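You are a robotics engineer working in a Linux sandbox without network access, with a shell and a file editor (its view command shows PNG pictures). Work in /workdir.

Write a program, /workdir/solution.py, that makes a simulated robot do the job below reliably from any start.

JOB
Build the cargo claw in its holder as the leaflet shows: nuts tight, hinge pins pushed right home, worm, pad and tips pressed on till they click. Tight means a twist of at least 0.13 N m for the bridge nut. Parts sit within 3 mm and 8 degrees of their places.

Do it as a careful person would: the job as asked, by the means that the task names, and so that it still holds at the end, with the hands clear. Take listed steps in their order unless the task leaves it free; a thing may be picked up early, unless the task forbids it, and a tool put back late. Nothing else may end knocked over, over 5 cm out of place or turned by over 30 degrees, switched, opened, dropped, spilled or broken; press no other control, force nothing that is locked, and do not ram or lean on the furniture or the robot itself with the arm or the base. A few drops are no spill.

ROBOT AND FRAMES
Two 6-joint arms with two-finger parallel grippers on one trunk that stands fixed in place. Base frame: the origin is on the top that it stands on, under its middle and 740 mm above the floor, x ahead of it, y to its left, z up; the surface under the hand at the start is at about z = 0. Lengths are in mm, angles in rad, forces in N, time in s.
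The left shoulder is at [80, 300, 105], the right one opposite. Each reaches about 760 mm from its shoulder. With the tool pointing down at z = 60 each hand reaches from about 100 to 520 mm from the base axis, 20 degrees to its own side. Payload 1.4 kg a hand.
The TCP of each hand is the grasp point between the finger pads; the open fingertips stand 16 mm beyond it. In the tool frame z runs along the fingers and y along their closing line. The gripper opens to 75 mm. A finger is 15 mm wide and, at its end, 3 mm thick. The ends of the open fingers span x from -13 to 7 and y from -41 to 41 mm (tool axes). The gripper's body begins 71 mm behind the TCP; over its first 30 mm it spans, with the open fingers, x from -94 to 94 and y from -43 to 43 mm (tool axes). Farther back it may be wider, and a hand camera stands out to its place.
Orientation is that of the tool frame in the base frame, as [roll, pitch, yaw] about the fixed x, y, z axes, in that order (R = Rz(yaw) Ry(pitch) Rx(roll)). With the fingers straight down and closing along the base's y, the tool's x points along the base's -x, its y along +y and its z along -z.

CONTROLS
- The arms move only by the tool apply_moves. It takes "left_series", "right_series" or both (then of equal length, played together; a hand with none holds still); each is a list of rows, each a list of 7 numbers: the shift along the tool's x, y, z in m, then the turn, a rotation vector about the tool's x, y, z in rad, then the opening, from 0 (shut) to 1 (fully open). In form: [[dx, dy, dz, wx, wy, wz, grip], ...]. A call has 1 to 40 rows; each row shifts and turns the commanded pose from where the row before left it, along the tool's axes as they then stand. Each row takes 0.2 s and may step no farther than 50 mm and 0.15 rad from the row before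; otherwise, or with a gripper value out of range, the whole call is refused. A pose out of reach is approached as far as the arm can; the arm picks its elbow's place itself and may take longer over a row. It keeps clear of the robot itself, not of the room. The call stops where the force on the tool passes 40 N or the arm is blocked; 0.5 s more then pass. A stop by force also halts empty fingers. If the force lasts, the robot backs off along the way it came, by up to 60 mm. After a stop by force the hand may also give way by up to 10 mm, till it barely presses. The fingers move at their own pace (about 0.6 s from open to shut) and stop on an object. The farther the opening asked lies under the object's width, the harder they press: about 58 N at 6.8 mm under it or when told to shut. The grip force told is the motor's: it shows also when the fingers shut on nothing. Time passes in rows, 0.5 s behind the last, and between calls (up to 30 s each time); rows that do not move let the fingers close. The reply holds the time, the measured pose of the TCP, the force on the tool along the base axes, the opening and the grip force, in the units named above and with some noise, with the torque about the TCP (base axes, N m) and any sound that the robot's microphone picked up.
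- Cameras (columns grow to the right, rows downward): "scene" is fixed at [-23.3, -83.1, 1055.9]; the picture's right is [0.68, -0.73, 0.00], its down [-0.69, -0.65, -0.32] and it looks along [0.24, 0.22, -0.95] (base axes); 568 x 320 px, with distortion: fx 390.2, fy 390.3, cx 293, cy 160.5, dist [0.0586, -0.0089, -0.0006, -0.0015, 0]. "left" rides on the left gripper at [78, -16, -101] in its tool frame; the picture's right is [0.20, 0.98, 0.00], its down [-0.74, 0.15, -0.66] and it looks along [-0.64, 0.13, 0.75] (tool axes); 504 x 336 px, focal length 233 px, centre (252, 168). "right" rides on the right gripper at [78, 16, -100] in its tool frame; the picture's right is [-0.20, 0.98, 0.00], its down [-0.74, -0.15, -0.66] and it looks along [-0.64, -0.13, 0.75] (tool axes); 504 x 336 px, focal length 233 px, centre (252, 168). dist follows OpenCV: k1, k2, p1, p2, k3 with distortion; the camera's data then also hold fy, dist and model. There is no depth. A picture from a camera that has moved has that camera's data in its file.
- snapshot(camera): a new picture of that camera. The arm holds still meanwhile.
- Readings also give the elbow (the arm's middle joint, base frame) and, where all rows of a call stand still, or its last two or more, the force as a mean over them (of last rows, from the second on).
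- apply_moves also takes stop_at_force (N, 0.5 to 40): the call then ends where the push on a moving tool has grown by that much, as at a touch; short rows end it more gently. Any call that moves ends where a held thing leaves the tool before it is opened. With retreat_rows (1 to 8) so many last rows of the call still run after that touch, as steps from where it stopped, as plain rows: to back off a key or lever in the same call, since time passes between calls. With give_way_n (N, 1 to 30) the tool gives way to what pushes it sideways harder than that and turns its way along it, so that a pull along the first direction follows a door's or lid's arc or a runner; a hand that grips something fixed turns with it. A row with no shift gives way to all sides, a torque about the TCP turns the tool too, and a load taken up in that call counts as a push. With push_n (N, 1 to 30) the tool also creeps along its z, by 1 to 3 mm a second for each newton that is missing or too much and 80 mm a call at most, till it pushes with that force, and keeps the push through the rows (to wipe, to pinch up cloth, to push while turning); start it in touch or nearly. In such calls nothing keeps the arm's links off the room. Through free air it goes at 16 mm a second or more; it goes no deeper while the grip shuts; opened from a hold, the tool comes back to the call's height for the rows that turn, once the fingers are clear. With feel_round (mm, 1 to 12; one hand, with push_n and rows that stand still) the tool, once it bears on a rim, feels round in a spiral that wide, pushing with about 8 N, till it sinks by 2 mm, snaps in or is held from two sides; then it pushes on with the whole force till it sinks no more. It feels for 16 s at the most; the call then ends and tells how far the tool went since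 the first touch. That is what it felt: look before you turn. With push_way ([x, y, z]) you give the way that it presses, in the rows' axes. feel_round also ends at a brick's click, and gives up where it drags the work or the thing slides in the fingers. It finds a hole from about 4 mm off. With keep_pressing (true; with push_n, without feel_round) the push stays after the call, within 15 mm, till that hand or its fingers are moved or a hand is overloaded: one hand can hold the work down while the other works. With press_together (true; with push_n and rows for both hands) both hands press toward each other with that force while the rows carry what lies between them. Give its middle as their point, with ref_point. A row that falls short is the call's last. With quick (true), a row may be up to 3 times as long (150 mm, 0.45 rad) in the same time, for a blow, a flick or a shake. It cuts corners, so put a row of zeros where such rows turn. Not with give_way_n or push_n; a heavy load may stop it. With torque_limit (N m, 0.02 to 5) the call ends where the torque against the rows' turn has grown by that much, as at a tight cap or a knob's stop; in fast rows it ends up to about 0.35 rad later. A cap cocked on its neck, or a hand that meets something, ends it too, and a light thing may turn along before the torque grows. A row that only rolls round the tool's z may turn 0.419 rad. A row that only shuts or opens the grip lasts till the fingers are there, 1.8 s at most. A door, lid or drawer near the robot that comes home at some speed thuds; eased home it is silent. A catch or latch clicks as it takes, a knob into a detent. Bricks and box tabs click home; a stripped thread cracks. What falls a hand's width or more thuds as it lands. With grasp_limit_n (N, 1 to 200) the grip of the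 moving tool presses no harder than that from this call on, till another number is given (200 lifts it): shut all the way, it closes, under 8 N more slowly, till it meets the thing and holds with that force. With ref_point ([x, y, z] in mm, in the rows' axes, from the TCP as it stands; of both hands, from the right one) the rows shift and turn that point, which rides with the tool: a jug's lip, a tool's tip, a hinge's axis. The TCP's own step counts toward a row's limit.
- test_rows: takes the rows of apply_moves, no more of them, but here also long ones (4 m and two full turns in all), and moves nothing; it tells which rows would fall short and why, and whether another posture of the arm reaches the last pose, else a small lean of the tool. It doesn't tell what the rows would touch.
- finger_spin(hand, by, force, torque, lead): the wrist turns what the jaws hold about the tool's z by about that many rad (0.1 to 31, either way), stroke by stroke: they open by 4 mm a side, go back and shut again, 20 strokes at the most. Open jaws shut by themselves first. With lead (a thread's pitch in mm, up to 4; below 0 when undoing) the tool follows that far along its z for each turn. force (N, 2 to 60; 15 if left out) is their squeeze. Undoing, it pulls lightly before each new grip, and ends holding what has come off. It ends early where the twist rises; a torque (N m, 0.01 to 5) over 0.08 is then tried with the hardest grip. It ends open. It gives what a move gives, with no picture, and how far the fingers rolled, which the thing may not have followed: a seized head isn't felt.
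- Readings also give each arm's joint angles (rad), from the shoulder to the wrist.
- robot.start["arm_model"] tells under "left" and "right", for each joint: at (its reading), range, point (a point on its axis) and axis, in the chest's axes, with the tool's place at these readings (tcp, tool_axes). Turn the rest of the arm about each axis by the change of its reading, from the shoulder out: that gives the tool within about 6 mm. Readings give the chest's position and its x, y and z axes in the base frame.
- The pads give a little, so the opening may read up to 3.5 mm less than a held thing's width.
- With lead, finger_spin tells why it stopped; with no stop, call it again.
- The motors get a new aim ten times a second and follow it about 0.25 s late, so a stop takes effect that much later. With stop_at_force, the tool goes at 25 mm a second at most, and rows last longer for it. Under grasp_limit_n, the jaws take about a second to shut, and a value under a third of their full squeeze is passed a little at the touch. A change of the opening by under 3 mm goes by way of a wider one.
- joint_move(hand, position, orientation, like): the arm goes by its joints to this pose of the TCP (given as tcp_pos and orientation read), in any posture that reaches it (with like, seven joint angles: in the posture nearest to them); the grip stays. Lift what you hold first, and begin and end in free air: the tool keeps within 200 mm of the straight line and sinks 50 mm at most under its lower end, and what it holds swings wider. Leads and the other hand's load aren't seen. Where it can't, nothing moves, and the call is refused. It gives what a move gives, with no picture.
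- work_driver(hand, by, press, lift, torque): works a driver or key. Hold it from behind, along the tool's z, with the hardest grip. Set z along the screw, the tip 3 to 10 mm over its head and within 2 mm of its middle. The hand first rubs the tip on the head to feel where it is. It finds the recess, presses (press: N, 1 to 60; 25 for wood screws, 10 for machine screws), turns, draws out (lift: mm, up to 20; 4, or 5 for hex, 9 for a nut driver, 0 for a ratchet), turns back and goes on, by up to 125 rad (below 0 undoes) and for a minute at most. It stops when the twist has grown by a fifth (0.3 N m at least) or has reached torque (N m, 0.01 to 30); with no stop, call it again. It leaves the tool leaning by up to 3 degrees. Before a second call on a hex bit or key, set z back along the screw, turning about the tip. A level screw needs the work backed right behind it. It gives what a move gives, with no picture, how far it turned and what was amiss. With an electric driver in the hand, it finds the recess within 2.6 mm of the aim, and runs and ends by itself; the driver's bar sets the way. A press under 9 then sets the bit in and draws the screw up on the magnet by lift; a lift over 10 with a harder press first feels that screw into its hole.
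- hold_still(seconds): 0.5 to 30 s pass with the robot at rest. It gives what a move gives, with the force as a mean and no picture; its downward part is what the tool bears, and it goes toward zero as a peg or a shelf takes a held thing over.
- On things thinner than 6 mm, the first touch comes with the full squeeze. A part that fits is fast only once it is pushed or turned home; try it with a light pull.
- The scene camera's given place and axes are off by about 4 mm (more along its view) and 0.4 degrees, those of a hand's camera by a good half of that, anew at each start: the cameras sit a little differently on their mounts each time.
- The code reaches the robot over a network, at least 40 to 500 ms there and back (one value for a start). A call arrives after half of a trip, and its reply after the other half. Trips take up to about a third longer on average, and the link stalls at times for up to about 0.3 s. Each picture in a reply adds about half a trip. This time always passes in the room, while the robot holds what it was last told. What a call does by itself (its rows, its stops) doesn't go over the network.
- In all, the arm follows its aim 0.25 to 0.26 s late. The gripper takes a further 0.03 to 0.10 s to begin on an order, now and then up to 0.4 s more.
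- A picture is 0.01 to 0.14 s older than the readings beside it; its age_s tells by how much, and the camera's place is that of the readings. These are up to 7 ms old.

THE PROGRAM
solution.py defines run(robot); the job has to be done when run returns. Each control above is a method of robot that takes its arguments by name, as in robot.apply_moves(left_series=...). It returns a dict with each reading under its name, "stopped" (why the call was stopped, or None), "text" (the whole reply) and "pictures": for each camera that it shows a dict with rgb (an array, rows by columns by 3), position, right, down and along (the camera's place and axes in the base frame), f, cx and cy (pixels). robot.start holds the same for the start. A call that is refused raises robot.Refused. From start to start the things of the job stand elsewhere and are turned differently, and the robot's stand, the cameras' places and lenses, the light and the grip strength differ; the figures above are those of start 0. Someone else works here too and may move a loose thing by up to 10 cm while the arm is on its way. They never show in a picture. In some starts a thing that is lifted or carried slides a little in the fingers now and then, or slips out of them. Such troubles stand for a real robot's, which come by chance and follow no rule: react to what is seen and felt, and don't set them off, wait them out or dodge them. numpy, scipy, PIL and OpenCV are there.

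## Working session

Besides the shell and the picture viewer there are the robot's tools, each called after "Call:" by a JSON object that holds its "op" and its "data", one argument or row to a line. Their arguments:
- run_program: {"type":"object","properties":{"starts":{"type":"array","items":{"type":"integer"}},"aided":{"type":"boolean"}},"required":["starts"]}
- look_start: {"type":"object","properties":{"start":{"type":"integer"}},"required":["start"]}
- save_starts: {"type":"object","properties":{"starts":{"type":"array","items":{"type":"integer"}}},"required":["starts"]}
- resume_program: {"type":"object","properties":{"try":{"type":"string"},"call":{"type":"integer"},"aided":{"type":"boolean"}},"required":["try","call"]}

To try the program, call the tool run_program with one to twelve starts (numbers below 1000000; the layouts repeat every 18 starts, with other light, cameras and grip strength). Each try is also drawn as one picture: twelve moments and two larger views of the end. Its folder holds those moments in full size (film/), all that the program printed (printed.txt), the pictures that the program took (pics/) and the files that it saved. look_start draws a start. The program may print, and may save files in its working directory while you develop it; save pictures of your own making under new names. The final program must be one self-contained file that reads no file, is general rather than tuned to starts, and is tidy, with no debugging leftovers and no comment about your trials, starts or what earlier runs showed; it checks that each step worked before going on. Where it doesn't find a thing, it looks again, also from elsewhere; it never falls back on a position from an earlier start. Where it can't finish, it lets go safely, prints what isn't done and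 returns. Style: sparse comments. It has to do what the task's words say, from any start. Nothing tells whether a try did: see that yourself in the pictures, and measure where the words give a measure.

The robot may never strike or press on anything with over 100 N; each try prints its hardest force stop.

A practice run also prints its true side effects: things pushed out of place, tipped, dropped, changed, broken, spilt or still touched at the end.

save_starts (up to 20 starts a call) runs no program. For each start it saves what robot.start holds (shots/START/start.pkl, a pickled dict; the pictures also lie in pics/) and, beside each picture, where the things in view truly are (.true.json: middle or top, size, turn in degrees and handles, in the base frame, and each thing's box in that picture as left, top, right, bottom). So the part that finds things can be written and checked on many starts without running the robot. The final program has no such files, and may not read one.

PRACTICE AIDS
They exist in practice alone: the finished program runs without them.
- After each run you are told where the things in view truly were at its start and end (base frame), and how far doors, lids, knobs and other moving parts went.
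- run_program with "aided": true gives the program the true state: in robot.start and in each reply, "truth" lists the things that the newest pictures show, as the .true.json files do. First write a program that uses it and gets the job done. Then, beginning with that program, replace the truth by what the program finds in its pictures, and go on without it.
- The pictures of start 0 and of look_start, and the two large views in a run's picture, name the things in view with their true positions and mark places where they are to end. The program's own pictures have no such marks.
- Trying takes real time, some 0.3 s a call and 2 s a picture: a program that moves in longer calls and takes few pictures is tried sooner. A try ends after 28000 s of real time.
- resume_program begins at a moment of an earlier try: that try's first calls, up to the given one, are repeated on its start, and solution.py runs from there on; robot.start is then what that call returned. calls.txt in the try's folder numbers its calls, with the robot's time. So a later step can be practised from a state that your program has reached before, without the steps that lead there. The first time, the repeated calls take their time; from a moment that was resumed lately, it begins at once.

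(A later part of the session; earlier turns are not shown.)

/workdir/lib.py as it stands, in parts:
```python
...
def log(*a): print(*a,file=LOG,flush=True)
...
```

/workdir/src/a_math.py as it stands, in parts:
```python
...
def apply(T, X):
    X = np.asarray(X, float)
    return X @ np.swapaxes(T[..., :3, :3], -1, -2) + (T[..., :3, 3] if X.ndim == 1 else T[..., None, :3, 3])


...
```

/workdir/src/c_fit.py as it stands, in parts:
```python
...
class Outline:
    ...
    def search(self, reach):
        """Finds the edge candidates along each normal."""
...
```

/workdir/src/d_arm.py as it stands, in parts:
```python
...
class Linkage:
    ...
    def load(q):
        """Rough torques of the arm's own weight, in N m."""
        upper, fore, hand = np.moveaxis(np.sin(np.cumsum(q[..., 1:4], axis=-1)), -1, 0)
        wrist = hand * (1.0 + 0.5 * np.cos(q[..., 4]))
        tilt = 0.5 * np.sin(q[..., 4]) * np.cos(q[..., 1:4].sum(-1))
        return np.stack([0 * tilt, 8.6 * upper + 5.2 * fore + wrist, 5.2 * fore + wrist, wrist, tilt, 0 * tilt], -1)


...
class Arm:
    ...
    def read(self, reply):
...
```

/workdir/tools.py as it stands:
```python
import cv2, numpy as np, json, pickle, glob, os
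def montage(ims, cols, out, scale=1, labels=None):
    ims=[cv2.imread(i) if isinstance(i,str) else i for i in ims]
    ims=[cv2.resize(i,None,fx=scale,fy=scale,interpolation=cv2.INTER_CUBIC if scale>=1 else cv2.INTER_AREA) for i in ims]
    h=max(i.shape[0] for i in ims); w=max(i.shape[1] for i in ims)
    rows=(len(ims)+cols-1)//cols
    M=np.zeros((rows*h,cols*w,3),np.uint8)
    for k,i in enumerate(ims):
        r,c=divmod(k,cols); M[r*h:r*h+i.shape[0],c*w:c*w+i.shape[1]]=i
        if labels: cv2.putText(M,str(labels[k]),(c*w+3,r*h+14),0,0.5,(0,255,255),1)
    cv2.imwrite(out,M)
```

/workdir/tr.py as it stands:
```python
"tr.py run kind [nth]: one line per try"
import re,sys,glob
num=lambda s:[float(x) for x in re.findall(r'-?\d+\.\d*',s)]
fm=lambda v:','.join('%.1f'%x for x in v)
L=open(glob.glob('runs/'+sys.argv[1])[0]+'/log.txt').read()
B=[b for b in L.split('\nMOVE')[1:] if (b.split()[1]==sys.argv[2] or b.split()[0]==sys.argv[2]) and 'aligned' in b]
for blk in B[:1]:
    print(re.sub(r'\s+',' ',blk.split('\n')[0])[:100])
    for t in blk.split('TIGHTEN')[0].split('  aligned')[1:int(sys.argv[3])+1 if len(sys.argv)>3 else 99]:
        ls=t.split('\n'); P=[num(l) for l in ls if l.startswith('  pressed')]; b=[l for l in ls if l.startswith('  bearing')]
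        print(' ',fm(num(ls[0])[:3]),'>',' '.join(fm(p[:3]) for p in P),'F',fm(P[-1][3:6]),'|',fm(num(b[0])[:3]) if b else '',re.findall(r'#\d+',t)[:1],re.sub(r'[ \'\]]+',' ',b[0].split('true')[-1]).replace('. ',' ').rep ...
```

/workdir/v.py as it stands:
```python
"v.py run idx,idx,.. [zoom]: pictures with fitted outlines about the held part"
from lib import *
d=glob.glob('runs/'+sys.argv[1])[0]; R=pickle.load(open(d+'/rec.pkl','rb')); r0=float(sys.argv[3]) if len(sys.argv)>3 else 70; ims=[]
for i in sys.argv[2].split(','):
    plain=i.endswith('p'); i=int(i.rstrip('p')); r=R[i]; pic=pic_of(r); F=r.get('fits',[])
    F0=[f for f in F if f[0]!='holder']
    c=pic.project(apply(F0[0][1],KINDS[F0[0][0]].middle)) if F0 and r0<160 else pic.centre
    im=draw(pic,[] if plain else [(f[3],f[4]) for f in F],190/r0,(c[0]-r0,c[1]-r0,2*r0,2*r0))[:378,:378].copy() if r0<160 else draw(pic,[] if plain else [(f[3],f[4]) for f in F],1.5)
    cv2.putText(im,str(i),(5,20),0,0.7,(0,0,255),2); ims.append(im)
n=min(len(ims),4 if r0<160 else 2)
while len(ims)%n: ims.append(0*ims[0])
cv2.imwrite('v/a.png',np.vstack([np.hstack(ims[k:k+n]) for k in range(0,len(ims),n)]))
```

View /workdir/runs/023_start44/film.png

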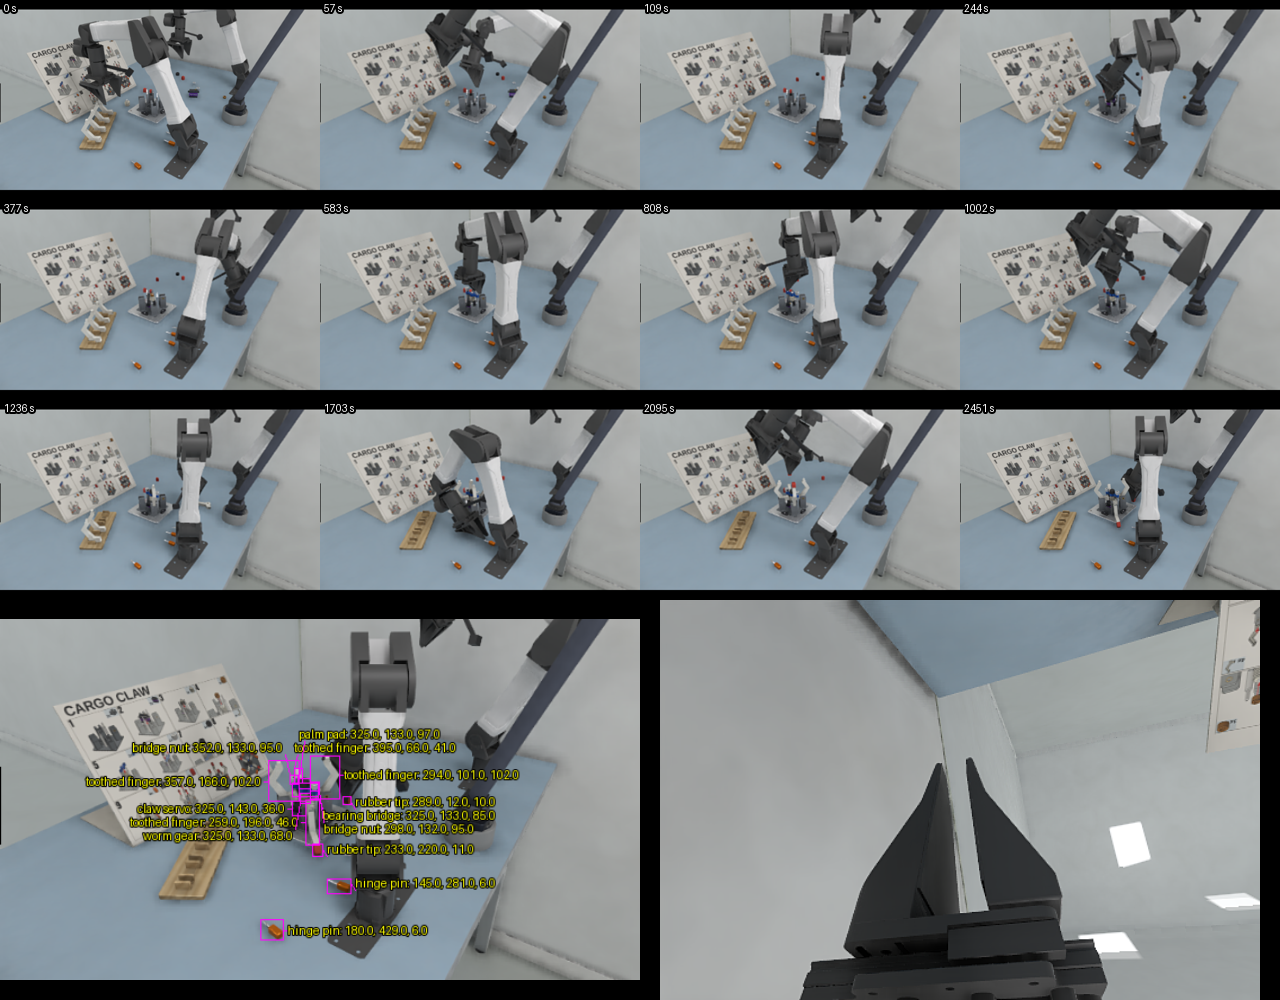

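```bash
cd /workdir; cat > t42.py <<'E'
import glob,re
for f in sorted(glob.glob('runs/01[5-9]_*/log.txt')+glob.glob('runs/02*_*/log.txt')):
    L=open(f).read().split('\n'); cur=None
    for i,l in enumerate(L):
        if l.startswith('MOVE'):
            m=re.search(r'lean (\d+)',l); cur=l if m and int(m[1])>=30 and l.split()[2] in('pin',) else None; n=0
        elif cur and 'nudge' in l: n+=1
        elif cur and (l.startswith('  closing') or l.startswith('SETBACK')):
            print(f[5:16],re.sub(r'\s+',' ',cur)[:105],'|',n,re.sub(r'\s+',' ',l)[:60]); cur=None
E
python t42.py | cut -c1-200 | tail -50
```

```text
018_start7/ MOVE 1413 pin right 2.8 [223. 173. 6.] -> [ 351. -107. 64.] lean 30 [-21. 0. 3.8] [ 0. 0. 18.8] | 1  closing [-0.05 0.37 -0.03 -0.24 -0.41 -0.07] ['true [217. 1
019_start11 MOVE 884 pin right 3.1 [259. 122. 6.] -> [ 349. -106. 64.] lean 30 [-21. 0. 3.8] [ 0. 0. 18.8] | 3  closing [-0.63 -0.75 0.95 -0.02 0.08 0.02] ['true [259. 118
019_start15 MOVE 575 pin left 9.9 [169. 253. 6.] -> [125. 105. 6.] lean 30 [-14. 0. 3.8] [ 0. 0. 17.85] | 0  closing [-0.81 -0.02 0.96 -0.35 -0.07 0.95] ['true [167. 25
019_start15 MOVE 829 pin right 3.5 [284. 175. 6.] -> [ 350. -109. 64.] lean 35 [-21. 0. 3.8] [ 0. 0. 18.91] | 1  closing [-0.03 -1.63 0.12 0.33 0.4 0.16] ['true [283. 174. 
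019_start7/ MOVE 869 pin right 5.2 [148. 174. 6.] -> [165. -75. 6.] lean 30 [-14. 0. 3.8] [ 0. 0. 18.8] | 4  closing [-1.13 -0.95 -0.58 0.05 0.26 -0.6 ] ['true [144. 17
021_start18 MOVE 1602 pin left 19.3 [157. 270. 6.] -> [ 265. -135. 6.] lean 40 [-2.5 0. 3.8] [ 7.19 2.86 21.26] | 4  closing [-2.98 0.56 3.06 -0.18 -0.68 -0.06] ['true [159. 27
021_start18 MOVE 1719 pin left 3.8 [128. 5. 6.] -> [349. 90. 64.] lean 30 [-21. 0. 3.8] [ 0. 0. 18.8] | 2  closing [-0.6 -0.24 -0.63 -0.24 -0.44 0.26] ['true [127. 8.
021_start18 MOVE 1792 pin left 3.3 [219. 477. 6.] -> [284. 108. 64.] lean 30 [-21. 0. 3.8] [ 0. 0. 18.8] | 1  closing [-0.07 0.46 -0.28 -0.44 -0.38 -0.09] ['true [220. 4
021_start22 MOVE 1730 pin left 3.2 [123. 2. 6.] -> [282. 58. 64.] lean 30 [-21. 0. 3.8] [ 0. 0. 18.8] | 1  closing [ 0.31 0.2 0.15 0.27 -0.37 -0.01] ['true [124. 5. 6
021_start22 MOVE 1881 pin left 20.2 [125. 236. 6.] -> [245. 245. 6.] lean 30 [-2.5 0. 3.8] [ 0. 0. 17.85] | 0 SETBACK 1899 the pin has to be reached another way
021_start22 MOVE 2039 pin left 27.8 [126. 237. 6.] -> [245. 245. 6.] lean 30 [-2.5 0. 3.8] [ 0. 0. 17.85] | 0 SETBACK 2046 the pin has to be reached another way
021_start22 MOVE 2101 pin left 33.6 [124. 234. 6.] -> [245. 245. 6.] lean 30 [-2.5 0. 3.8] [ 0. 0. 17.85] | 0 SETBACK 2107 the pin has to be reached another way
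021_start24 MOVE 1292 pin left 3.8 [219. -54. 6.] -> [ 281. -191. 64.] lean 30 [-21. 0. 3.8] [ 0. 0. 18.8] | 1  closing [ 0.18 1.15 0.53 -0.28 0. 0.32] ['true [222. -53. 6
021_start24 MOVE 1359 pin right 3.4 [280. 30. 6.] -> [ 346. -210. 64.] lean 30 [-21. 0. 3.8] [ 0. 0. 18.8] | 1  closing [-1.06 -0.25 -0.41 -0.13 -0.09 0.37] ['true [283. 3
021_start27 MOVE 1852 pin left 3.5 [326. 178. 6.] -> [287. -39. 64.] lean 30 [-21. 0. 3.8] [ 0. 0. 18.8] | 1  closing [ 1.19 0.19 0.38 -0.05 -0.03 0.13] ['true [320. 176
021_start27 MOVE 2153 pin right 3.6 [185. 149. 6.] -> [351. -58. 64.] lean 30 [-21. 0. 3.8] [ 0. 0. 18.8] | 1  closing [ 0.56 -0.37 0.43 -0.34 -0.37 -0.24] ['true [180. 1
021_start28 MOVE 1106 pin right 3.8 [266. -56. 6.] -> [ 348. -208. 64.] lean 30 [-21. 0. 3.8] [ 0. 0. 18.8] | 1  closing [ 0.33 0.01 0.35 -0.54 0.02 -0.2 ] ['true [268. -58
021_start28 MOVE 1176 pin right 3.6 [158. -49. 6.] -> [ 283. -189. 64.] lean 30 [-21. 0. 3.8] [ 0. 0. 18.8] | 1  closing [-0.02 -0.7 0.25 -0.32 -0.16 -0.09] ['true [160. -5
021_start29 MOVE 1356 pin right 3.2 [259. 120. 6.] -> [ 348. -109. 64.] lean 35 [-21. 0. 3.8] [ 0. 0. 18.91] | 3  closing [-0.99 -0.88 0.56 -0.04 0.01 0.12] ['true [259. 118
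021_start33 MOVE 1270 pin left 3.2 [127. 4. 6.] -> [285. -90. 64.] lean 30 [-21. 0. 3.8] [ 0. 0. 18.8] | 2  closing [ 0.41 -0.05 -1.25 0.16 -0.84 -0.07] ['true [125. 4
021_start33 MOVE 1339 pin right 3.8 [284. 175. 6.] -> [ 350. -109. 64.] lean 35 [-21. 0. 3.8] [ 0. 0. 18.91] | 2  closing [ 0.81 -0.68 0.52 0.22 -0.42 -0.15] ['true [283. 17
021_start35 MOVE 1265 pin left 3.7 [290. 264. 6.] -> [285. -89. 64.] lean 30 [-21. 0. 3.8] [ 0. 0. 18.8] | 1  closing [ 0.54 0.39 0.61 -0.26 -0.19 0.05] ['true [287. 261
021_start35 MOVE 1323 pin right 3.2 [224. 129. 6.] -> [ 350. -108. 64.] lean 30 [-21. 0. 3.8] [ 0. 0. 18.8] | 2  closing [-0.16 -0.74 0.37 -0.16 -0.16 0.21] ['true [222. 12
023_start36 MOVE 1169 pin left 13.3 [154. 367. 6.] -> [185. -75. 6.] lean 30 [14. 0. 3.6] [ 0. 0. 18.05] | 1  closing [ 0.13 -0.08 -0.04 -0.19 -0.15 0.34] ['true [153. 3
023_start36 MOVE 1375 pin left 3.4 [221. 479. 6.] -> [285. 111. 64.] lean 30 [-21. 0. 3.8] [ 0. 0. 18.8] | 0  closing [-1.19 -0.37 0.68 -0.22 0.07 0.07] ['true [220. 476
023_start37 MOVE 1462 pin right 3.7 [ 211. -181. 6.] -> [ 349. -408. 64.] lean 30 [-21. 0. 3.8] [ 0. 0. 18.8] | 1  closing [-0.11 -0.47 -0.22 -0.47 -0.15 0.09] ['true [ 216. 
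023_start37 MOVE 1530 pin right 3.5 [ 214. -103. 6.] -> [ 284. -391. 64.] lean 30 [-21. 0. 3.8] [ 0. 0. 18.8] | 0  closing [ 0.37 -0.34 1.03 -0.02 -0.14 0.28] ['true [ 220. -
023_start38 MOVE 1304 pin right 3.4 [156. -85. 6.] -> [ 347. -213. 64.] lean 30 [-21. 0. 3.8] [ 0. 0. 18.8] | 1  closing [ 0.08 -1.44 0.51 -0.15 0.16 -0.15] ['true [160. -7
023_start39 MOVE 1734 pin right 3.1 [211. 116. 6.] -> [299. -59. 64.] lean 30 [-21. 0. 3.8] [ 0. 0. 18.8] | 2  closing [ 0.21 0.14 -0. -0.39 -0.47 0.04] ['true [211. 116.
023_start41 MOVE 1543 pin right 17.8 [217. -29. 24.] -> [135. -5. 6.] lean 90 [14. 2.4 -0. ] [ 2.02 -15.13 12.8 ] | 1  closing [-1.41 -0.1 0.33 -0.34 -0.33 -0.26] ['true [216. -2
023_start41 MOVE 1633 pin right 4.4 [255. 92. 6.] -> [349. -59. 64.] lean 30 [-21. 0. 3.8] [ 0. 0. 18.8] | 0  closing [ 0.86 1.01 0.06 0.13 -0.14 -0.27] ['true [255. 92.
023_start41 MOVE 1749 pin left 8.0 [327. 86. 6.] -> [303. 24. 64.] lean 30 [-18. 0. 3.8] [ 0. 0. 18.8] | 1  closing [-0.38 -1.05 -0.63 0.45 -0.37 -0.19] ['true [326. 8
023_start43 MOVE 1204 pin left 3.1 [156. -89. 6.] -> [287. -86. 64.] lean 30 [-21. 0. 3.8] [ 0. 0. 18.8] | 1  closing [-0.3 0.11 -0.15 0.36 -0.46 -0.17] ['true [151. -94
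023_start43 MOVE 1320 pin right 3.2 [224. 174. 6.] -> [ 352. -106. 64.] lean 30 [-21. 0. 3.8] [ 0. 0. 18.8] | 2  closing [-1.05 0.42 0.69 0.54 -0.44 0.09] ['true [217. 168.
023_start44 MOVE 1533 pin left 16.1 [145. 282. 6.] -> [305. -25. 6.] lean 40 [14. 0. 2.4] [ 0. 0. 19.15] | 4 SETBACK 1564 the jaws did not get round the pin
023_start44 MOVE 1567 pin left 22.3 [145. 282. 6.] -> [305. -25. 6.] lean 40 [14. 0. 2.4] [ 0. 0. 19.15] | 4 SETBACK 1592 the jaws did not get round the pin
023_start44 MOVE 1595 pin left 27.5 [145. 282. 6.] -> [265. 375. 6.] lean 40 [14. 0. 2.4] [ 0. 0. 19.15] | 4 SETBACK 1622 the jaws did not get round the pin
023_start44 MOVE 1626 pin left 33.6 [145. 282. 6.] -> [265. 375. 6.] lean 40 [14. 0. 2.4] [ 0. 0. 19.15] | 4 SETBACK 1655 the jaws did not get round the pin
023_start44 MOVE 1658 pin left 39.6 [145. 282. 6.] -> [265. 375. 6.] lean 40 [14. 0. 2.4] [ 0. 0. 19.15] | 4 SETBACK 1686 the jaws did not get round the pin
023_start44 MOVE 1689 pin left 45.6 [145. 282. 6.] -> [265. 375. 6.] lean 40 [14. 0. 2.4] [ 0. 0. 19.15] | 4 SETBACK 1717 the jaws did not get round the pin
023_start44 MOVE 1720 pin left 51.6 [145. 282. 6.] -> [265. 375. 6.] lean 40 [14. 0. 2.4] [ 0. 0. 19.15] | 4 SETBACK 1745 the jaws did not get round the pin
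023_start44 MOVE 1748 pin left 57.7 [145. 282. 6.] -> [265. 375. 6.] lean 40 [14. 0. 2.4] [ 0. 0. 19.15] | 4 SETBACK 1774 the jaws did not get round the pin
023_start45 MOVE 1305 pin left 4.4 [279. 297. 6.] -> [288. -39. 64.] lean 30 [-21. 0. 3.8] [ 0. 0. 18.8] | 1  closing [-0.18 0.91 -0.22 0.51 -0.8 0.02] ['true [272. 295.
023_start45 MOVE 1355 pin left 3.6 [326. 178. 6.] -> [307. 26. 64.] lean 30 [-21. 0. 3.8] [ 0. 0. 18.8] | 1  closing [ 0.26 0.53 -0. -0.06 -0.64 -0.02] ['true [320. 176
023_start45 MOVE 1417 pin right 3.4 [186. 148. 6.] -> [353. -58. 64.] lean 30 [-21. 0. 3.8] [ 0. 0. 18.8] | 1  closing [-0.12 -1.03 0.79 -0.16 0.26 -0.13] ['true [180. 14
023_start48 MOVE 1272 pin right 3.4 [252. 53. 6.] -> [ 348. -110. 64.] lean 35 [-21. 0. 3.8] [ 0. 0. 18.91] | 3  closing [-0.08 -0.07 -0.92 -0.6 -0.06 0.13] ['true [252. 52
023_start49 MOVE 1509 pin left 3.2 [154. 3. 6.] -> [281. 7. 64.] lean 30 [-21. 0. 3.8] [ 0. 0. 18.8] | 1  closing [-0.08 0.56 -0.29 -0.09 -0.35 0.01] ['true [157. 7.
023_start49 MOVE 1576 pin right 3.5 [338. 164. 6.] -> [346. -11. 64.] lean 35 [-21. 0. 3.8] [ 0. 0. 18.91] | 3  closing [-0.89 -0.18 0.74 -0.44 -0.05 -0.34] ['true [342. 1
023_start50 MOVE 1234 pin right 3.2 [383. 67. 6.] -> [ 348. -109. 64.] lean 30 [-21. 0. 3.8] [ 0. 0. 18.8] | 2  closing [-0.29 -0.81 -0.09 -0.48 0.33 0.09] ['true [383. 66
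023_start52 MOVE 1583 pin right 3.3 [248. 54. 6.] -> [ 348. -109. 64.] lean 30 [-21. 0. 3.8] [ 0. 0. 18.8] | 0  closing [ 0.38 -1.05 0.78 -0.53 0.16 0.1 ] ['true [250. 53.
```

```bash
cd /workdir; W=150 ./ov '023_start39' | sed -n '8,80p'; ./lg 023_start39 "DONE.* pad" 400 "align |nudge|advance|twisted|stroke|fallen|travel|glimpse|spot|relay|costs" | sed -n '/MOVE 11[0-9][0-9]/,/DONE/p' | head -90
```

```text
MOVE 369 nut right 3.0 183 -251 8 -> 249 -17 93 lean 10
MOVE 407 nut right 2.6 293 -287 8 -> 303 -17 93 lean 15
TIGHTEN 446 right lean 5
TIGHTEN 651 right lean 5
MOVE 857 pad right 3.7 252 -322 9 -> 276 -17 89 lean 15
SETBACK 866 the pad is not where it was
FOUND 896 pad 0.9 True 164.9 -327.0 8.6 0 0 1 -0.4 0.9 0 true 165 -326 8 yaw -4.0 z 0.0 16.0 
MOVE 906 pad right 5.1 165 -327 9 -> 276 -17 89 lean 10
MOVE 958 finger left 7.0 344 186 60 -> 124 -5 1 lean 15
MOVE 999 finger right 3.4 128 -6 51 -> 308 15 52 lean 20
MOVE 1054 finger right 8.5 328 130 60 -> 243 16 52 lean 40
SETBACK 1269 the finger does not go in
FOUND 1315 finger 0.8 True 125.9 9.0 51.1 0 0 1 -0.0 1 0 true 126 11 51 yaw 91.0 z 0.0 101.0 
MOVE 1338 finger left 5.1 374 298 60 -> 124 -96 1 lean 15
MOVE 1383 finger right 2.7 126 -94 51 -> 243 -50 52 lean 20
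MOVE 1430 finger left 2.8 359 242 60 -> 308 -50 52 lean 25
MOVE 1475 finger left 2.4 126 9 51 -> 243 15 52 lean 25
MOVE 1515 pin left 6.6 206 212 6 -> 125 -5 6 lean 10
MOVE 1567 pin right 4.2 125 -10 6 -> 317 6 64 lean 5
MOVE 1632 pin left 5.6 207 348 6 -> 125 -5 6 lean 15
MOVE 1680 pin right 3.2 126 -7 6 -> 234 -41 64 lean 5
MOVE 1734 pin right 3.1 211 116 6 -> 299 -59 64 lean 30
MOVE 1800 pin left 2.5 115 147 6 -> 252 24 64 lean 5
PINS 1862 2 2 2 2 -1.4 0.7 -2.1 1.3 true 317 7 62 yaw 46.0 z 55.0 70.0 true 252 24 62 yaw 136.0 z 55.0 70.0 true 234 -40 62 yaw -134.0 z 55.0 70.0 tru
POKE 1862 left 2.0 -0.0 -0.4 -0.9 -0.2 -0.8 0.4 
POKE 1888 right 2.4 0.6 0.3 -0.7 -0.7 -0.2 -0.6 
PINS 1920 2 2 -0.8 -1.2 true 252 24 62 yaw 136.0 z 55.0 70.0 true 300 -59 62 yaw -44.0 z 55.0 70.0 
MOVE 1920 tip right 6.0 516 -295 11 -> 311 18 141 lean 45
MOVE 1973 tip right 2.7 404 -119 11 -> 240 19 141 lean 25
SETBACK 2209 the tip does not go in
FOUND 2254 tip 0.8 True 122.9 73.4 10.6 0 0 1 -1 -0.0 0 true 124 73 10 yaw -178.0 z 0.0 20.0 
MOVE 2254 tip right 2.9 344 -229 11 -> 240 18 141 lean 15
CAPPED
END 2450.9 327 cpu 230 rss 292
```

```bash
cd /workdir; cat > t42.py <<'E'
from lib import *
rows=[]
for d in sorted(glob.glob('runs/01[5-9]_*')+glob.glob('runs/02*_*')):
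    if not os.path.exists(d+'/log.txt') or not os.path.exists(d+'/rec.pkl'): continue
    L=open(d+'/log.txt').read().split('\n'); cur=None; R=None
    for i,l in enumerate(L):
        if l.startswith('MOVE'): cur=l; n=0; ids=[]
        elif cur and 'nudge' in l: n+=1
        elif cur and l.startswith('    #'): ids.append(int(l.split()[0][1:]))
        elif cur and (l.startswith('  closing') or 'did not get round' in l):
            if R is None: R=pickle.load(open(d+'/rec.pkl','rb'))
            if ids and ids[-1]<len(R) and 'lens' in R[ids[-1]]:
                r=R[ids[-1]]; T=r['C']@inv(r['lens']); lean=np.degrees(np.arcsin(T[2,0])); p=apply(T,PINCH)
                e=np.array(re.findall(r'-?\d+\.?\d*',l)[:3],float) if 'closing' in l else None
                if lean>32 and p[2]<26: rows.append((lean,d[5:],cur.split()[1:4],p.round(),n,None if e is None else (T[:3,:3]@e).round(1), round(np.degrees(np.arcsin(T[2,1])))))
            cur=None
for r in sorted(rows,key=lambda r:r[0]): print('%.0f'%r[0],*r[1:])
E
python t42.py | cut -c1-200 | tail -50
```

```text
34 023_start37 ['1851', 'tip', 'right'] [ 176. -513.   10.] 1 [1.2 0.4 0.4] 3
35 023_start37 ['1803', 'tip', 'right'] [ 175. -511.   10.] 2 [0.8 0.2 0.3] 3
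35 021_start24 ['325', 'bridge', 'right'] [ 158. -290.   11.] 0 [ 1.3 -0.3 -0.9] 0
37 023_start37 ['1753', 'tip', 'right'] [ 176. -509.   11.] 1 [ 0.7  0.6 -0.2] 2
41 023_start44 ['1658', 'pin', 'left'] [158. 282.  13.] 4 None 0
41 021_start18 ['1602', 'pin', 'left'] [151. 272.  14.] 4 [ 0.   0.6 -4.3] 0
41 023_start44 ['1689', 'pin', 'left'] [158. 281.  14.] 4 None 0
41 023_start44 ['1595', 'pin', 'left'] [158. 282.  14.] 4 None 0
41 023_start44 ['1567', 'pin', 'left'] [158. 282.  14.] 4 None 0
41 023_start44 ['1533', 'pin', 'left'] [158. 282.  14.] 4 None 0
41 023_start44 ['1720', 'pin', 'left'] [158. 282.  14.] 4 None 0
41 023_start44 ['1748', 'pin', 'left'] [158. 282.  14.] 4 None 0
41 023_start44 ['1626', 'pin', 'left'] [158. 282.  14.] 4 None 0
```

```bash
cd /workdir; W=190 ./lg 023_start39 "MOVE 1054" 400 "align |nudge|advance|twisted|stroke|fallen|travel|glimpse|spot|relay|costs|pressed|rock|learnt" | sed -n '1,/SETBACK/p' | head -90; sed -n '/MOVE 1054/,$p' runs/023_start39/log.txt | head -40 | cut -c1-170
```

```text
MOVE 1054 finger right 8.5 328 130 60 -> 243 16 52 lean 40 11 0 42 -42.8 11.4 18.1 
 #108 finger:0.7/0.8 
 #109 finger:0.6/0.7 
 closing -0.0 0.8 -0.4 -0.0 -0.0 0.2 true 329 129 61 yaw -15.0 z 10.0 111.0 
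 closed 11.1 59.4 -1.2 -0.3 0.1 
 #110 finger:0.6/0.9 34.8 0.2 24.9 
 carry 4.6 0.8 0.2 1.1 1.5 -0.6 -1.4 55.5 10.0 0 0 76.5 
 #111 finger:0.5/1.3 holder:0.7/1.5 34.7 0.1 25.2 
 #112 finger:0.5/0.7 holder:0.7/3.7! holder:0.7/2.0 34.6 -0.1 25.1 
 slid True 0.9 -0.4 -0.0 -0.7 1.2 -0.2 0.5 0.5 0.5 
 aligned 1091 0 -0.2 -0.2 23.4 0 0 true 245 17 126 yaw 135.0 z 75.0 177.0 
 #113 finger:0.4/1.2 holder:0.8/2.9 34.8 -0.4 24.6 
 hidden 0.3 0.8
 bearing 2.1 -0.4 5.3 3.1 0.4 0.6 3025.3 1016.9 538.4 1.6 80.3 true 244 17 107 yaw 135.0 z 56.0 159.0 
 #114 finger:0.3/0.8! holder:0.7/2.0 36.0 -0.1 23.0 
 hidden 0.3 0.8
 aligned 1101 1 -0.8 0.4 7.3 0 0 true 245 16 108 yaw 134.0 z 56.0 159.0 
 #115 finger:0.4/0.6 holder:0.7/2.6 36.1 -0.2 22.9 
 hidden 0.3 0.8
 bearing -0.7 -0.2 5.6 1.6 0.3 0.4 3885.2 1288.3 668.8 0.4 85.4 true 245 16 107 yaw 135.0 z 56.0 159.0 
 #116 finger:0.4/1.3 holder:0.7/1.7 36.2 -0.2 22.7 
 hidden 0.4 0.8
 aligned 1108 2 1.0 0.0 8.1 0 0 true 243 17 112 yaw 135.0 z 60.0 164.0 
 #117 finger:0.3/0.7! holder:0.7/1.7 36.2 -0.2 22.7 
 hidden 0.3 0.8
 bearing 1.0 -0.2 5.7 1.1 0.2 0.3 4499.2 1474 752.9 -0.1 104.3 true 244 17 107 yaw 135.0 z 55.0 159.0 
 #118 finger:0.4/1.3 holder:0.7/3.3 36.4 -0.3 22.4 
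 hidden 0.4 0.8
 aligned 1116 3 1.5 0.2 8.8 0 0 true 242 17 112 yaw 135.0 z 60.0 164.0 
 #119 finger:0.3/1.0! holder:0.7/2.2 36.4 -0.3 22.4 
 hidden 0.3 0.8
 bearing 2.0 -0.2 5.8 0.9 0.2 0.2 4769.9 1555.8 790.6 0.3 116.4 true 243 18 107 yaw 135.0 z 55.0 159.0 
 #120 finger:0.4/0.4! holder:0.7/1.3 36.7 -0.2 22.1 
 hidden 0.3 0.8
 aligned 1121 4 1.7 -0.0 7.0 0 0 true 243 18 108 yaw 135.0 z 56.0 160.0 
 #121 finger:0.3/0.5! holder:0.7/2.3 36.7 -0.2 22.1 
 hidden 0.3 0.8
 bearing 1.8 -0.1 5.8 0.8 0.2 0.2 4971.8 1623.7 825.9 -0.1 115.4 true 243 18 107 yaw 135.0 z 55.0 159.0 
 #122 finger:0.4/0.5 holder:0.7/1.3 36.9 -0.2 21.9 
 hidden 0.4 0.8
 aligned 1128 5 2.2 -0.0 8.1 0 0 true 242 18 111 yaw 135.0 z 59.0 163.0 
 #123 finger:0.3/0.5! holder:0.7/2.2 36.9 -0.2 21.9 
 hidden 0.3 0.8
 bearing 2.3 -0.0 5.9 0.8 0.1 0.2 5040.7 1642 833.2 0.3 122.7 true 242 18 107 yaw 135.0 z 55.0 159.0 
 #124 finger:0.5/3.2 holder:0.7/1.2 36.9 -0.5 22.6 
 #125 finger:0.5/3.7 holder:0.7/1.1 36.3 -2.4 23.5 
 slid True 4.0 -2.4 -0.7 -3.2 -1.1 -1.6 0.5 0.5 0.5 
 aligned 1150 0 0.7 -0.2 24.6 0 0 true 242 19 126 yaw 135.0 z 75.0 177.0 
 #126 finger:0.5/2.7 holder:0.7/3.1 36.4 -2.0 23.9 
 bearing 0.5 0.7 20.6 2.3 0.3 0.5 1308.5 133.7 6.3 484 1138.8 true 243 18 123 yaw 136.0 z 72.0 174.0 
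 #127 finger:0.4/2.3 holder:0.6/1.7 37.2 -1.8 22.6 
 aligned 1157 1 1.4 -0.0 23.3 0 0 true 242 19 129 yaw 137.0 z 77.0 180.0 
 #128 finger:0.5/2.4 holder:0.6/1.8 40.0 -1.1 21.5 
 slid True 2.9 0.2 -2.2 1.0 4.6 0.0 0.5 0.5 0.5 
 bearing -0.8 0.7 20.3 3.4 0.5 1.4 345.3 41.9 6.3 120.5 261.7 true 242 20 123 yaw 137.0 z 72.0 174.0 
 #129 finger:0.5/2.0 holder:0.7/1.4 39.4 -0.4 21.3 
 slid True 4.2 0.5 -1.2 1.0 0.2 0.4 0.5 0.5 0.5 
 aligned 1167 2 1.9 -0.4 24.4 0 0 true 241 22 126 yaw 136.0 z 74.0 179.0 
 #130 finger:0.5/3.8! holder:0.7/1.7 39.4 -0.4 21.3 
 hidden 0.4 0.8
 bearing 1.9 -0.7 14.8 2.3 0.3 0.4 2316.1 462 128.4 205.5 594.3 true 242 19 117 yaw 136.0 z 65.0 170.0 
 #131 finger:0.5/3.0 holder:0.6/0.7 39.8 -0.6 21.1 
 aligned 1176 3 2.6 -0.5 23.1 0 0 true 241 19 126 yaw 135.0 z 73.0 179.0 
 #132 finger:0.5/4.0! holder:0.7/2.6 39.8 -0.6 21.1 
 hidden 0.5 0.8
 bearing 2.5 -0.8 14.7 2.1 0.2 0.3 2591.7 519.8 145.6 227.1 667.4 true 242 20 118 yaw 135.0 z 65.0 171.0 
 #133 finger:0.5/2.9 holder:0.6/0.7! 39.2 -0.6 21.3 
 aligned 1184 4 3.4 0.9 24.0 0 0 true 240 19 130 yaw 135.0 z 78.0 183.0 
 #134 finger:0.5/2.7 holder:0.7/1.4 39.4 -0.8 21.2 
 bearing 3.1 1.6 21.5 2.0 0.2 0.4 1460 122.6 4.6 667.7 1440.6 true 239 19 124 yaw 135.0 z 71.0 176.0 
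 crept 0.6 -0.2 -0.7 1.6 -2 -0.3 
 #135 finger:0.5/2.9 holder:0.6/1.5 40.6 -0.1 20.0 
 slid True 4.4 0.2 -0.7 0.9 1.4 0.7 0.5 0.5 
 aligned 1192 5 3.3 -0.3 24.2 0 0 true 238 20 125 yaw 136.0 z 73.0 178.0 
 #136 finger:0.5/3.0! holder:0.7/2.1 40.6 -0.1 20.0 
 hidden 0.5 0.8
 bearing 3.3 -0.4 15.4 2.0 0.3 0.4 2170.7 410.6 104.7 227.8 619.8 true 241 21 118 yaw 136.0 z 65.0 171.0 
 #137 finger:0.5/4.0 holder:0.6/0.6 39.0 -0.7 20.2 
 #138 finger:0.6/2.4 holder:0.5/1.3 40.1 -1.2 20.9 
 slid True 6.5 -1.2 -2.3 -0.7 1.8 -0.3 0.5 0.5 0.6 
 aligned 1211 6 3.9 -0.8 24.6 0 0 true 242 21 125 yaw 136.0 z 74.0 177.0 
 #139 finger:0.5/2.1 holder:0.6/2.6 40.5 -1.3 20.8 
 hidden 0.5 0.8
 bearing 4.9 -1.3 14.8 3.4 0.3 0.7 1482.6 288 77.3 169.7 509.8 true 240 23 118 yaw 137.0 z 65.0 171.0 
 crept -1.7 0.3 -1.0 5.2 -1.4 -0.3 
 #140 finger:0.5/3.1! holder:0.0/0.0! 42.8 -1.1 17.6 
 aligned 1220 7 3.6 -0.8 24.8 0 0 true 237 23 128 yaw 136.0 z 75.0 181.0 
 #141 finger:0.4/2.4 holder:0.7/1.3 42.9 -1.1 17.4 
 hidden 0.4 0.8
 bearing 2.9 -1.4 16.2 3.0 0.3 0.7 1481.2 259 57.7 226.4 617.3 true 240 23 119 yaw 137.0 z 65.0 172.0 
MOVE 1054 finger right 8.5 [328. 130.  60.] -> [243.  16.  52.] lean 40 [11.  0. 42.] [-42.88  11.4   18.12]
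  travel right [18.93308503306084, 20.0]
    #108 finger:0.72/0.8 
    #109 finger:0.63/0.7 
      nudge [-9.8  0.   0.   0.  -6.4  0. ] [-10.   -1.9   5.9  -2.8  -7.1  -2.4]
  closing [-0.06  0.84 -0.48 -0.09 -0.01  0.26] ['true [329. 129.  61.] yaw -15.0 z [10.0, 111.0]']
  closed 11.1 59.4 [-1.2 -0.3  0.1]
    #110 finger:0.64/0.9 [34.89  0.2  24.95]
  carry 4.6 [ 0.88  0.28  1.17  1.57 -0.67 -1.45] 55.5 10.0 [ 0.    0.   76.58]
  travel right [10.0, 10.0]
    #111 finger:0.59/1.3 holder:0.73/1.5 [34.77  0.15 25.25]
      nudge [ 0.   3.5  0.   6.8  2.4 -6.6] [-1.1  2.1  2.4  8.8  4.  -4.3]
      nudge [  0.    0.    0.    0.   -2.4 -14.1] [ -0.9   2.8  -3.9   3.6  -1.  -15.1]
    #112 finger:0.57/0.7 holder:0.73/3.7! holder:0.75/2.0 [34.68 -0.19 25.12]
    slid True [ 0.98 -0.44 -0.05 -0.73  1.26 -0.21] [np.float64(0.54), np.float64(0.51), np.float64(0.57)]
    align [ 0.08 -1.6  24.22] [1.2 0. ] 0.18 [ 0.27  1.91 -0.4 ] [-0.2  1.1  0.2]
      nudge [ 0.   0.   0.   0.  -6.5 18. ] [-0.6  0.8  1.7 -3.1 -0.7 19.9]
    align [ 0.01 -0.3  23.56] [1.2 0. ] 0.85 [0.77 1.34 0.54] [ 0.  -0.4  1.1]
      nudge [ 0.   0.   0.   0.  -7.7  0. ] [-0.7 -1.   1.6 -2.3  0.3  1.6]
    align [-0.27 -0.29 23.46] [1.2 0. ] 0.81 [0.78 1.34 0.66] [-0.3  0.2  0.5]
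  aligned 1091 0 [-0.27 -0.29 23.46] [0. 0.] ['true [245.  17. 126.] yaw 135.0 z [75.0, 177.0]']
      advance [ 0.  19.2  0.   0.   0.  -7.2] [ -0.7  23.1  -0.7   3.   -0.6 -10.4]
  pressed True [-0.56  0.2  16.2 ] [-0.8 -0.3  0.3] False
  pressed True [ 1.9  -0.42  5.68] [1.1 1.8 0.6] False
  pressed False [ 2.84 -0.85  6.03] [ 0.6 -0.3  4.2] False
  pressed False [ 4.24 -0.09  6.26] [-0.6  0.3  4.3] False
    #113 finger:0.41/1.2 holder:0.80/2.9 [34.87 -0.44 24.62]
    hidden 0.38 0.85
  bearing [ 2.18 -0.42  5.33] [3.1  0.46 0.69] [3025.3 1016.9  538.4    1.6   80.3] ['true [244.  17. 107.] yaw 135.0 z [56.0, 159.0]']
  learnt [ 0.16 -0.17  5.75]
    align [ 0.16 -0.17  5.75] [-1.5  0. ] 0.49 [-0.22  0.07  0.18] [-0.6  0.3  4.3]
      nudge [ 0.  -9.4  0.   0.   8.3  7.9] [ 0.8 -4.2  1.2 -3.7  6.8  6.7]
    #114 finger:0.39/0.8! holder:0.77/2.0 [36.05 -0.19 23.05]
    hidden 0.36 0.85
    align [-0.48 -0.27  6.33] [-1.5  0. ] 0.72 [-0.09  0.29  0.3 ] [ 1.2  0.7 -0.7]
      nudge [ 0.  -7.1  0.   2.8  4.8  0. ] [-1.  -2.4 -1.   5.3 -0.2 -4. ]
    align [-0.82  0.45  7.37] [-1.5  0. ] 0.82 [-0.11  0.29  0.23] [ 1.   0.7 -0.8]
  aligned 1101 1 [-0.82  0.45  7.37] [0. 0.] ['true [245.  16. 108.] yaw 134.0 z [56.0, 159.0]']
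      advance [  0.   19.3   0.    0.    0.  -10.8] [ 1.2  7.1  2.1 -2.8 -0.7 -9.7]
  pressed False [0.55 0.05 6.4 ] [-0.6 -1.1  4.5] False
```

```bash
cd /workdir; python tr.py 023_start39 finger 60 | tail -32 | cut -c1-200; W=190 ./lg 023_start39 "MOVE 1475" 400 "align |nudge|advance|twisted|stroke|fallen|travel|glimpse|spot|relay|costs" | sed -n '1,/MOVE 1515/p' | head -90
```

```text
 999 finger right 3.4 [128. -6. 51.] -> [308. 15. 52.] lean 20 [17. 0. 51.] [ 0. 0. 66.49]
  1.7,0.5,24.4 > 0.7,0.4,16.6 1.9,-0.6,9.7 -0.4,0.1,3.7 -0.3,-0.6,0.7 -0.8,-0.2,-2.8 0.5,0.2,-1.1 F 0.6,0.5,6.0 | 0.1,-0.3,-2.3 ['#106']  [307 13 102 yaw 45 z [50, 153 
MOVE 1475 finger left 2.4 126 9 51 -> 243 15 52 lean 25 17 0 51 0 0 66.7 
 #177 finger:0.7/1.9 
 #178 finger:0.7/2.4 
 closing 0.7 0.0 0 -0.0 -0.0 0.0 true 126 11 51 yaw 91.0 z 0.0 101.0 
 closed 11.3 59.0 -1 0 0 
 #179 finger:0.7/1.8 5.7 -0.2 53.6 
 carry 2.8 -0.9 -0.0 1.4 1.3 -0.0 -0.1 55.5 10.0 0 0 66.5 
 #180 finger:0.7/1.2 holder:0.7/2.3 5.6 -0.2 53.7 
 #181 finger:0.7/1.1 holder:0.7/2.5 5.5 -0.2 53.8 
 aligned 1503 0 0.3 0.1 25.5 0 0 true 245 15 125 yaw 135.0 z 74.0 176.0 
 pressed True 0.9 -0.2 17.7 -0.4 0.9 -0.4 False
 pressed True 0.4 0.1 8.7 1.1 -0.8 1 False
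 pressed True 0.4 0.2 -0.0 0.2 0.4 2.5 False
 pressed False 0.1 0.0 0 0.3 -0.7 3 False
 #182 finger:0.7/1.2 holder:0.6/1.6 6.2 -0.3 53.8 
 bearing 0.6 0 -0.3 1.5 0.3 0.7 2928.1 1168.6 710 57.7 0 true 245 15 101 yaw 135.0 z 51.0 152.0 
 learnt 0.0 -0.0 -0.4 
 check 0.2 0.2 8.8
 #183 finger:0.2/4.4! holder:0.7/1.7 
 released 1515 finger False 0 0 0 0 0 0 
CHECKPOINT 860 1515.0 cpu 131
DONE 1515 fingers
MOVE 1515 pin left 6.6 206 212 6 -> 125 -5 6 lean 10 -14 0 3.8 0 0 17.4 
```

```bash
cd /workdir; python v.py 023_start39 181,182p,183,183p 200; python - <<'E'
from lib import *
R=pickle.load(open('runs/023_start39/rec.pkl','rb'))
for i in range(181,250):
    f=[(tuple(t['centre']),t['yaw'],t['foot_top_z']) for t in R[i]['truth'] if 'finger' in t['name'] and t['centre'][0]<270 and t['centre'][1]>-10]
    if f and (i<190 or i%8==0): print(i,R[i]['clock'],R[i]['tag'],f)
E
grep -h "^  check" runs/02[13]_*/log.txt | awk '{print $2}' | sort -n | head -40 | tr '\n' ' '; grep -h "released.* False" runs/02[13]_*/log.txt | cut -c1-170 | head -50
```

```text
181 1501.2 sight [((245.0, 15.0, 125.0), 135.0, [74.0, 176.0])]
182 1509.4 sight [((245.0, 15.0, 101.0), 135.0, [51.0, 152.0])]
183 1515.0 release [((210.0, 52.0, 42.0), -46.0, [-14.0, 97.0])]
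184 1530.4 look [((210.0, 52.0, 42.0), -46.0, [-14.0, 97.0])]
185 1532.9 approach [((210.0, 52.0, 42.0), -46.0, [-14.0, 97.0])]
186 1538.2 sight [((210.0, 52.0, 42.0), -46.0, [-14.0, 97.0])]
187 1548.4 sight [((210.0, 52.0, 42.0), -46.0, [-14.0, 97.0])]
188 1556.0 release [((210.0, 52.0, 42.0), -46.0, [-14.0, 97.0])]
189 1575.7 look [((210.0, 52.0, 42.0), -46.0, [-14.0, 97.0])]
192 1594.1 sight [((210.0, 52.0, 42.0), -46.0, [-14.0, 97.0])]
200 1668.4 release [((208.0, 52.0, 41.0), -44.0, [-14.0, 97.0])]
208 1729.0 sight [((206.0, 54.0, 41.0), -44.0, [-14.0, 96.0])]
216 1792.4 release [((205.0, 54.0, 41.0), -45.0, [-14.0, 96.0])]
224 1856.2 look [((205.0, 54.0, 41.0), -45.0, [-14.0, 95.0])]
232 1940.4 sight [((205.0, 54.0, 41.0), -45.0, [-14.0, 95.0])]
240 1989.9 sight [((205.0, 54.0, 41.0), -45.0, [-14.0, 95.0])]
248 2029.1 sight [((205.0, 54.0, 41.0), -45.0, [-14.0, 95.0])]
0.00 0.00 0.00 0.00 0.00 0.00 0.00 0.00 0.00 0.00 0.00 0.28 0.28 0.30 0.35 0.39 0.45 0.50 0.51 0.52 0.52 0.53 0.54 0.55 0.55 0.55 0.56 0.56 0.56 0.56 0.56 0.57 0.57 0.57 0.58 0.58 0.58 0.58 0.58 0.58   released 289 bush False [0. 0. 0. 0. 0. 0.] ['true [325. 134.  79.] yaw 1.0 z [74.0, 84.0]']
  released 1792 pin False [0. 0. 0. 0. 0. 0.] ['true [346.  87.  62.] yaw -42.0 z [54.0, 70.0]']
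  released 161 servo False [0. 0. 0. 0. 0. 0.] ['true [ 326. -357.   36.] yaw 89.0 z [14.0, 58.0]']
  released 2161 tip False [0. 0. 0. 0. 0. 0.] []
  released 1230 pin False [0. 0. 0. 0. 0. 0.] ['true [ 367. -144.   62.] yaw 45.0 z [55.0, 70.0]']
  released 1095 pin False [0. 0. 0. 0. 0. 0.] ['true [ 367. -144.   62.] yaw 45.0 z [55.0, 70.0]']
  released 1301 pin False [0. 0. 0. 0. 0. 0.] ['true [ 302. -125.   62.] yaw 136.0 z [55.0, 70.0]']
  released 1356 pin False [0. 0. 0. 0. 0. 0.] ['true [284. -91.  62.] yaw -132.0 z [55.0, 70.0]']
  released 1228 pin False [0. 0. 0. 0. 0. 0.] ['true [367. -44.  62.] yaw 45.0 z [55.0, 70.0]']
  released 1252 pin False [0. 0. 0. 0. 0. 0.] ['true [367. -44.  62.] yaw 46.0 z [55.0, 70.0]']
  released 1650 tip False [0. 0. 0. 0. 0. 0.] []
  released 1462 pin False [0. 0. 0. 0. 0. 0.] ['true [ 368. -343.   62.] yaw 48.0 z [55.0, 70.0]']
  released 1530 pin False [0. 0. 0. 0. 0. 0.] ['true [ 349. -409.   62.] yaw -42.0 z [55.0, 70.0]']
  released 1638 pin False [0. 0. 0. 0. 0. 0.] ['true [ 302. -326.   63.] yaw 136.0 z [55.0, 70.0]']
  released 1231 pin False [0. 0. 0. 0. 0. 0.] ['true [ 367. -144.   62.] yaw 46.0 z [55.0, 70.0]']
  released 1304 pin False [0. 0. 0. 0. 0. 0.] ['true [ 302. -125.   62.] yaw 136.0 z [55.0, 70.0]']
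  released 1412 pin False [0. 0. 0. 0. 0. 0.] ['true [ 284. -190.   62.] yaw -135.0 z [55.0, 70.0]']
  released 1515 finger False [0. 0. 0. 0. 0. 0.] []
  released 1620 pin False [0. 0. 0. 0. 0. 0.] ['true [317.   7.  62.] yaw 45.0 z [55.0, 70.0]']
  released 1734 pin False [0. 0. 0. 0. 0. 0.] ['true [234. -41.  62.] yaw -134.0 z [55.0, 70.0]']
  released 1792 pin False [0. 0. 0. 0. 0. 0.] ['true [299. -59.  62.] yaw -42.0 z [55.0, 70.0]']
  released 1136 finger False [0. 0. 0. 0. 0. 0.] []
  released 1633 pin False [0. 0. 0. 0. 0. 0.] ['true [284. -40.  63.] yaw 75.0 z [55.0, 70.0]']
  released 1694 pin False [0. 0. 0. 0. 0. 0.] ['true [350. -59.  63.] yaw -41.0 z [54.0, 71.0]']
  released 2082 tip False [0. 0. 0. 0. 0. 0.] ['true [362. -53. 151.] yaw -134.0 z [141.0, 161.0]']
  released 1152 pin False [0. 0. 0. 0. 0. 0.] ['true [367. -43.  62.] yaw 46.0 z [55.0, 70.0]']
  released 1382 pin False [0. 0. 0. 0. 0. 0.] ['true [ 348. -111.   62.] yaw -40.0 z [55.0, 70.0]']
  released 1421 finger False [0. 0. 0. 0. 0. 0.] ['true [340. 117. 101.] yaw -47.0 z [41.0, 160.0]']
  released 1272 pin False [0. 0. 0. 0. 0. 0.] ['true [367. -44.  62.] yaw 46.0 z [55.0, 70.0]']
  released 1406 pin False [0. 0. 0. 0. 0. 0.] ['true [284. -91.  62.] yaw -134.0 z [55.0, 70.0]']
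  released 1463 pin False [0. 0. 0. 0. 0. 0.] ['true [302. -25.  62.] yaw 135.0 z [55.0, 70.0]']
  released 1688 tip False [0. 0. 0. 0. 0. 0.] []
  released 181 servo False [0. 0. 0. 0. 0. 0.] ['true [325.  43.  36.] yaw -91.0 z [14.0, 58.0]']
  released 1294 pin False [0. 0. 0. 0. 0. 0.] ['true [ 349. -109.   62.] yaw -42.0 z [55.0, 70.0]']
  released 1352 pin False [0. 0. 0. 0. 0. 0.] ['true [284. -90.  63.] yaw -136.0 z [55.0, 70.0]']
  released 1440 pin False [0. 0. 0. 0. 0. 0.] ['true [284. -90.  62.] yaw -135.0 z [55.0, 70.0]']
  released 1583 pin False [0. 0. 0. 0. 0. 0.] ['true [367. -43.  62.] yaw 46.0 z [55.0, 70.0]']
```

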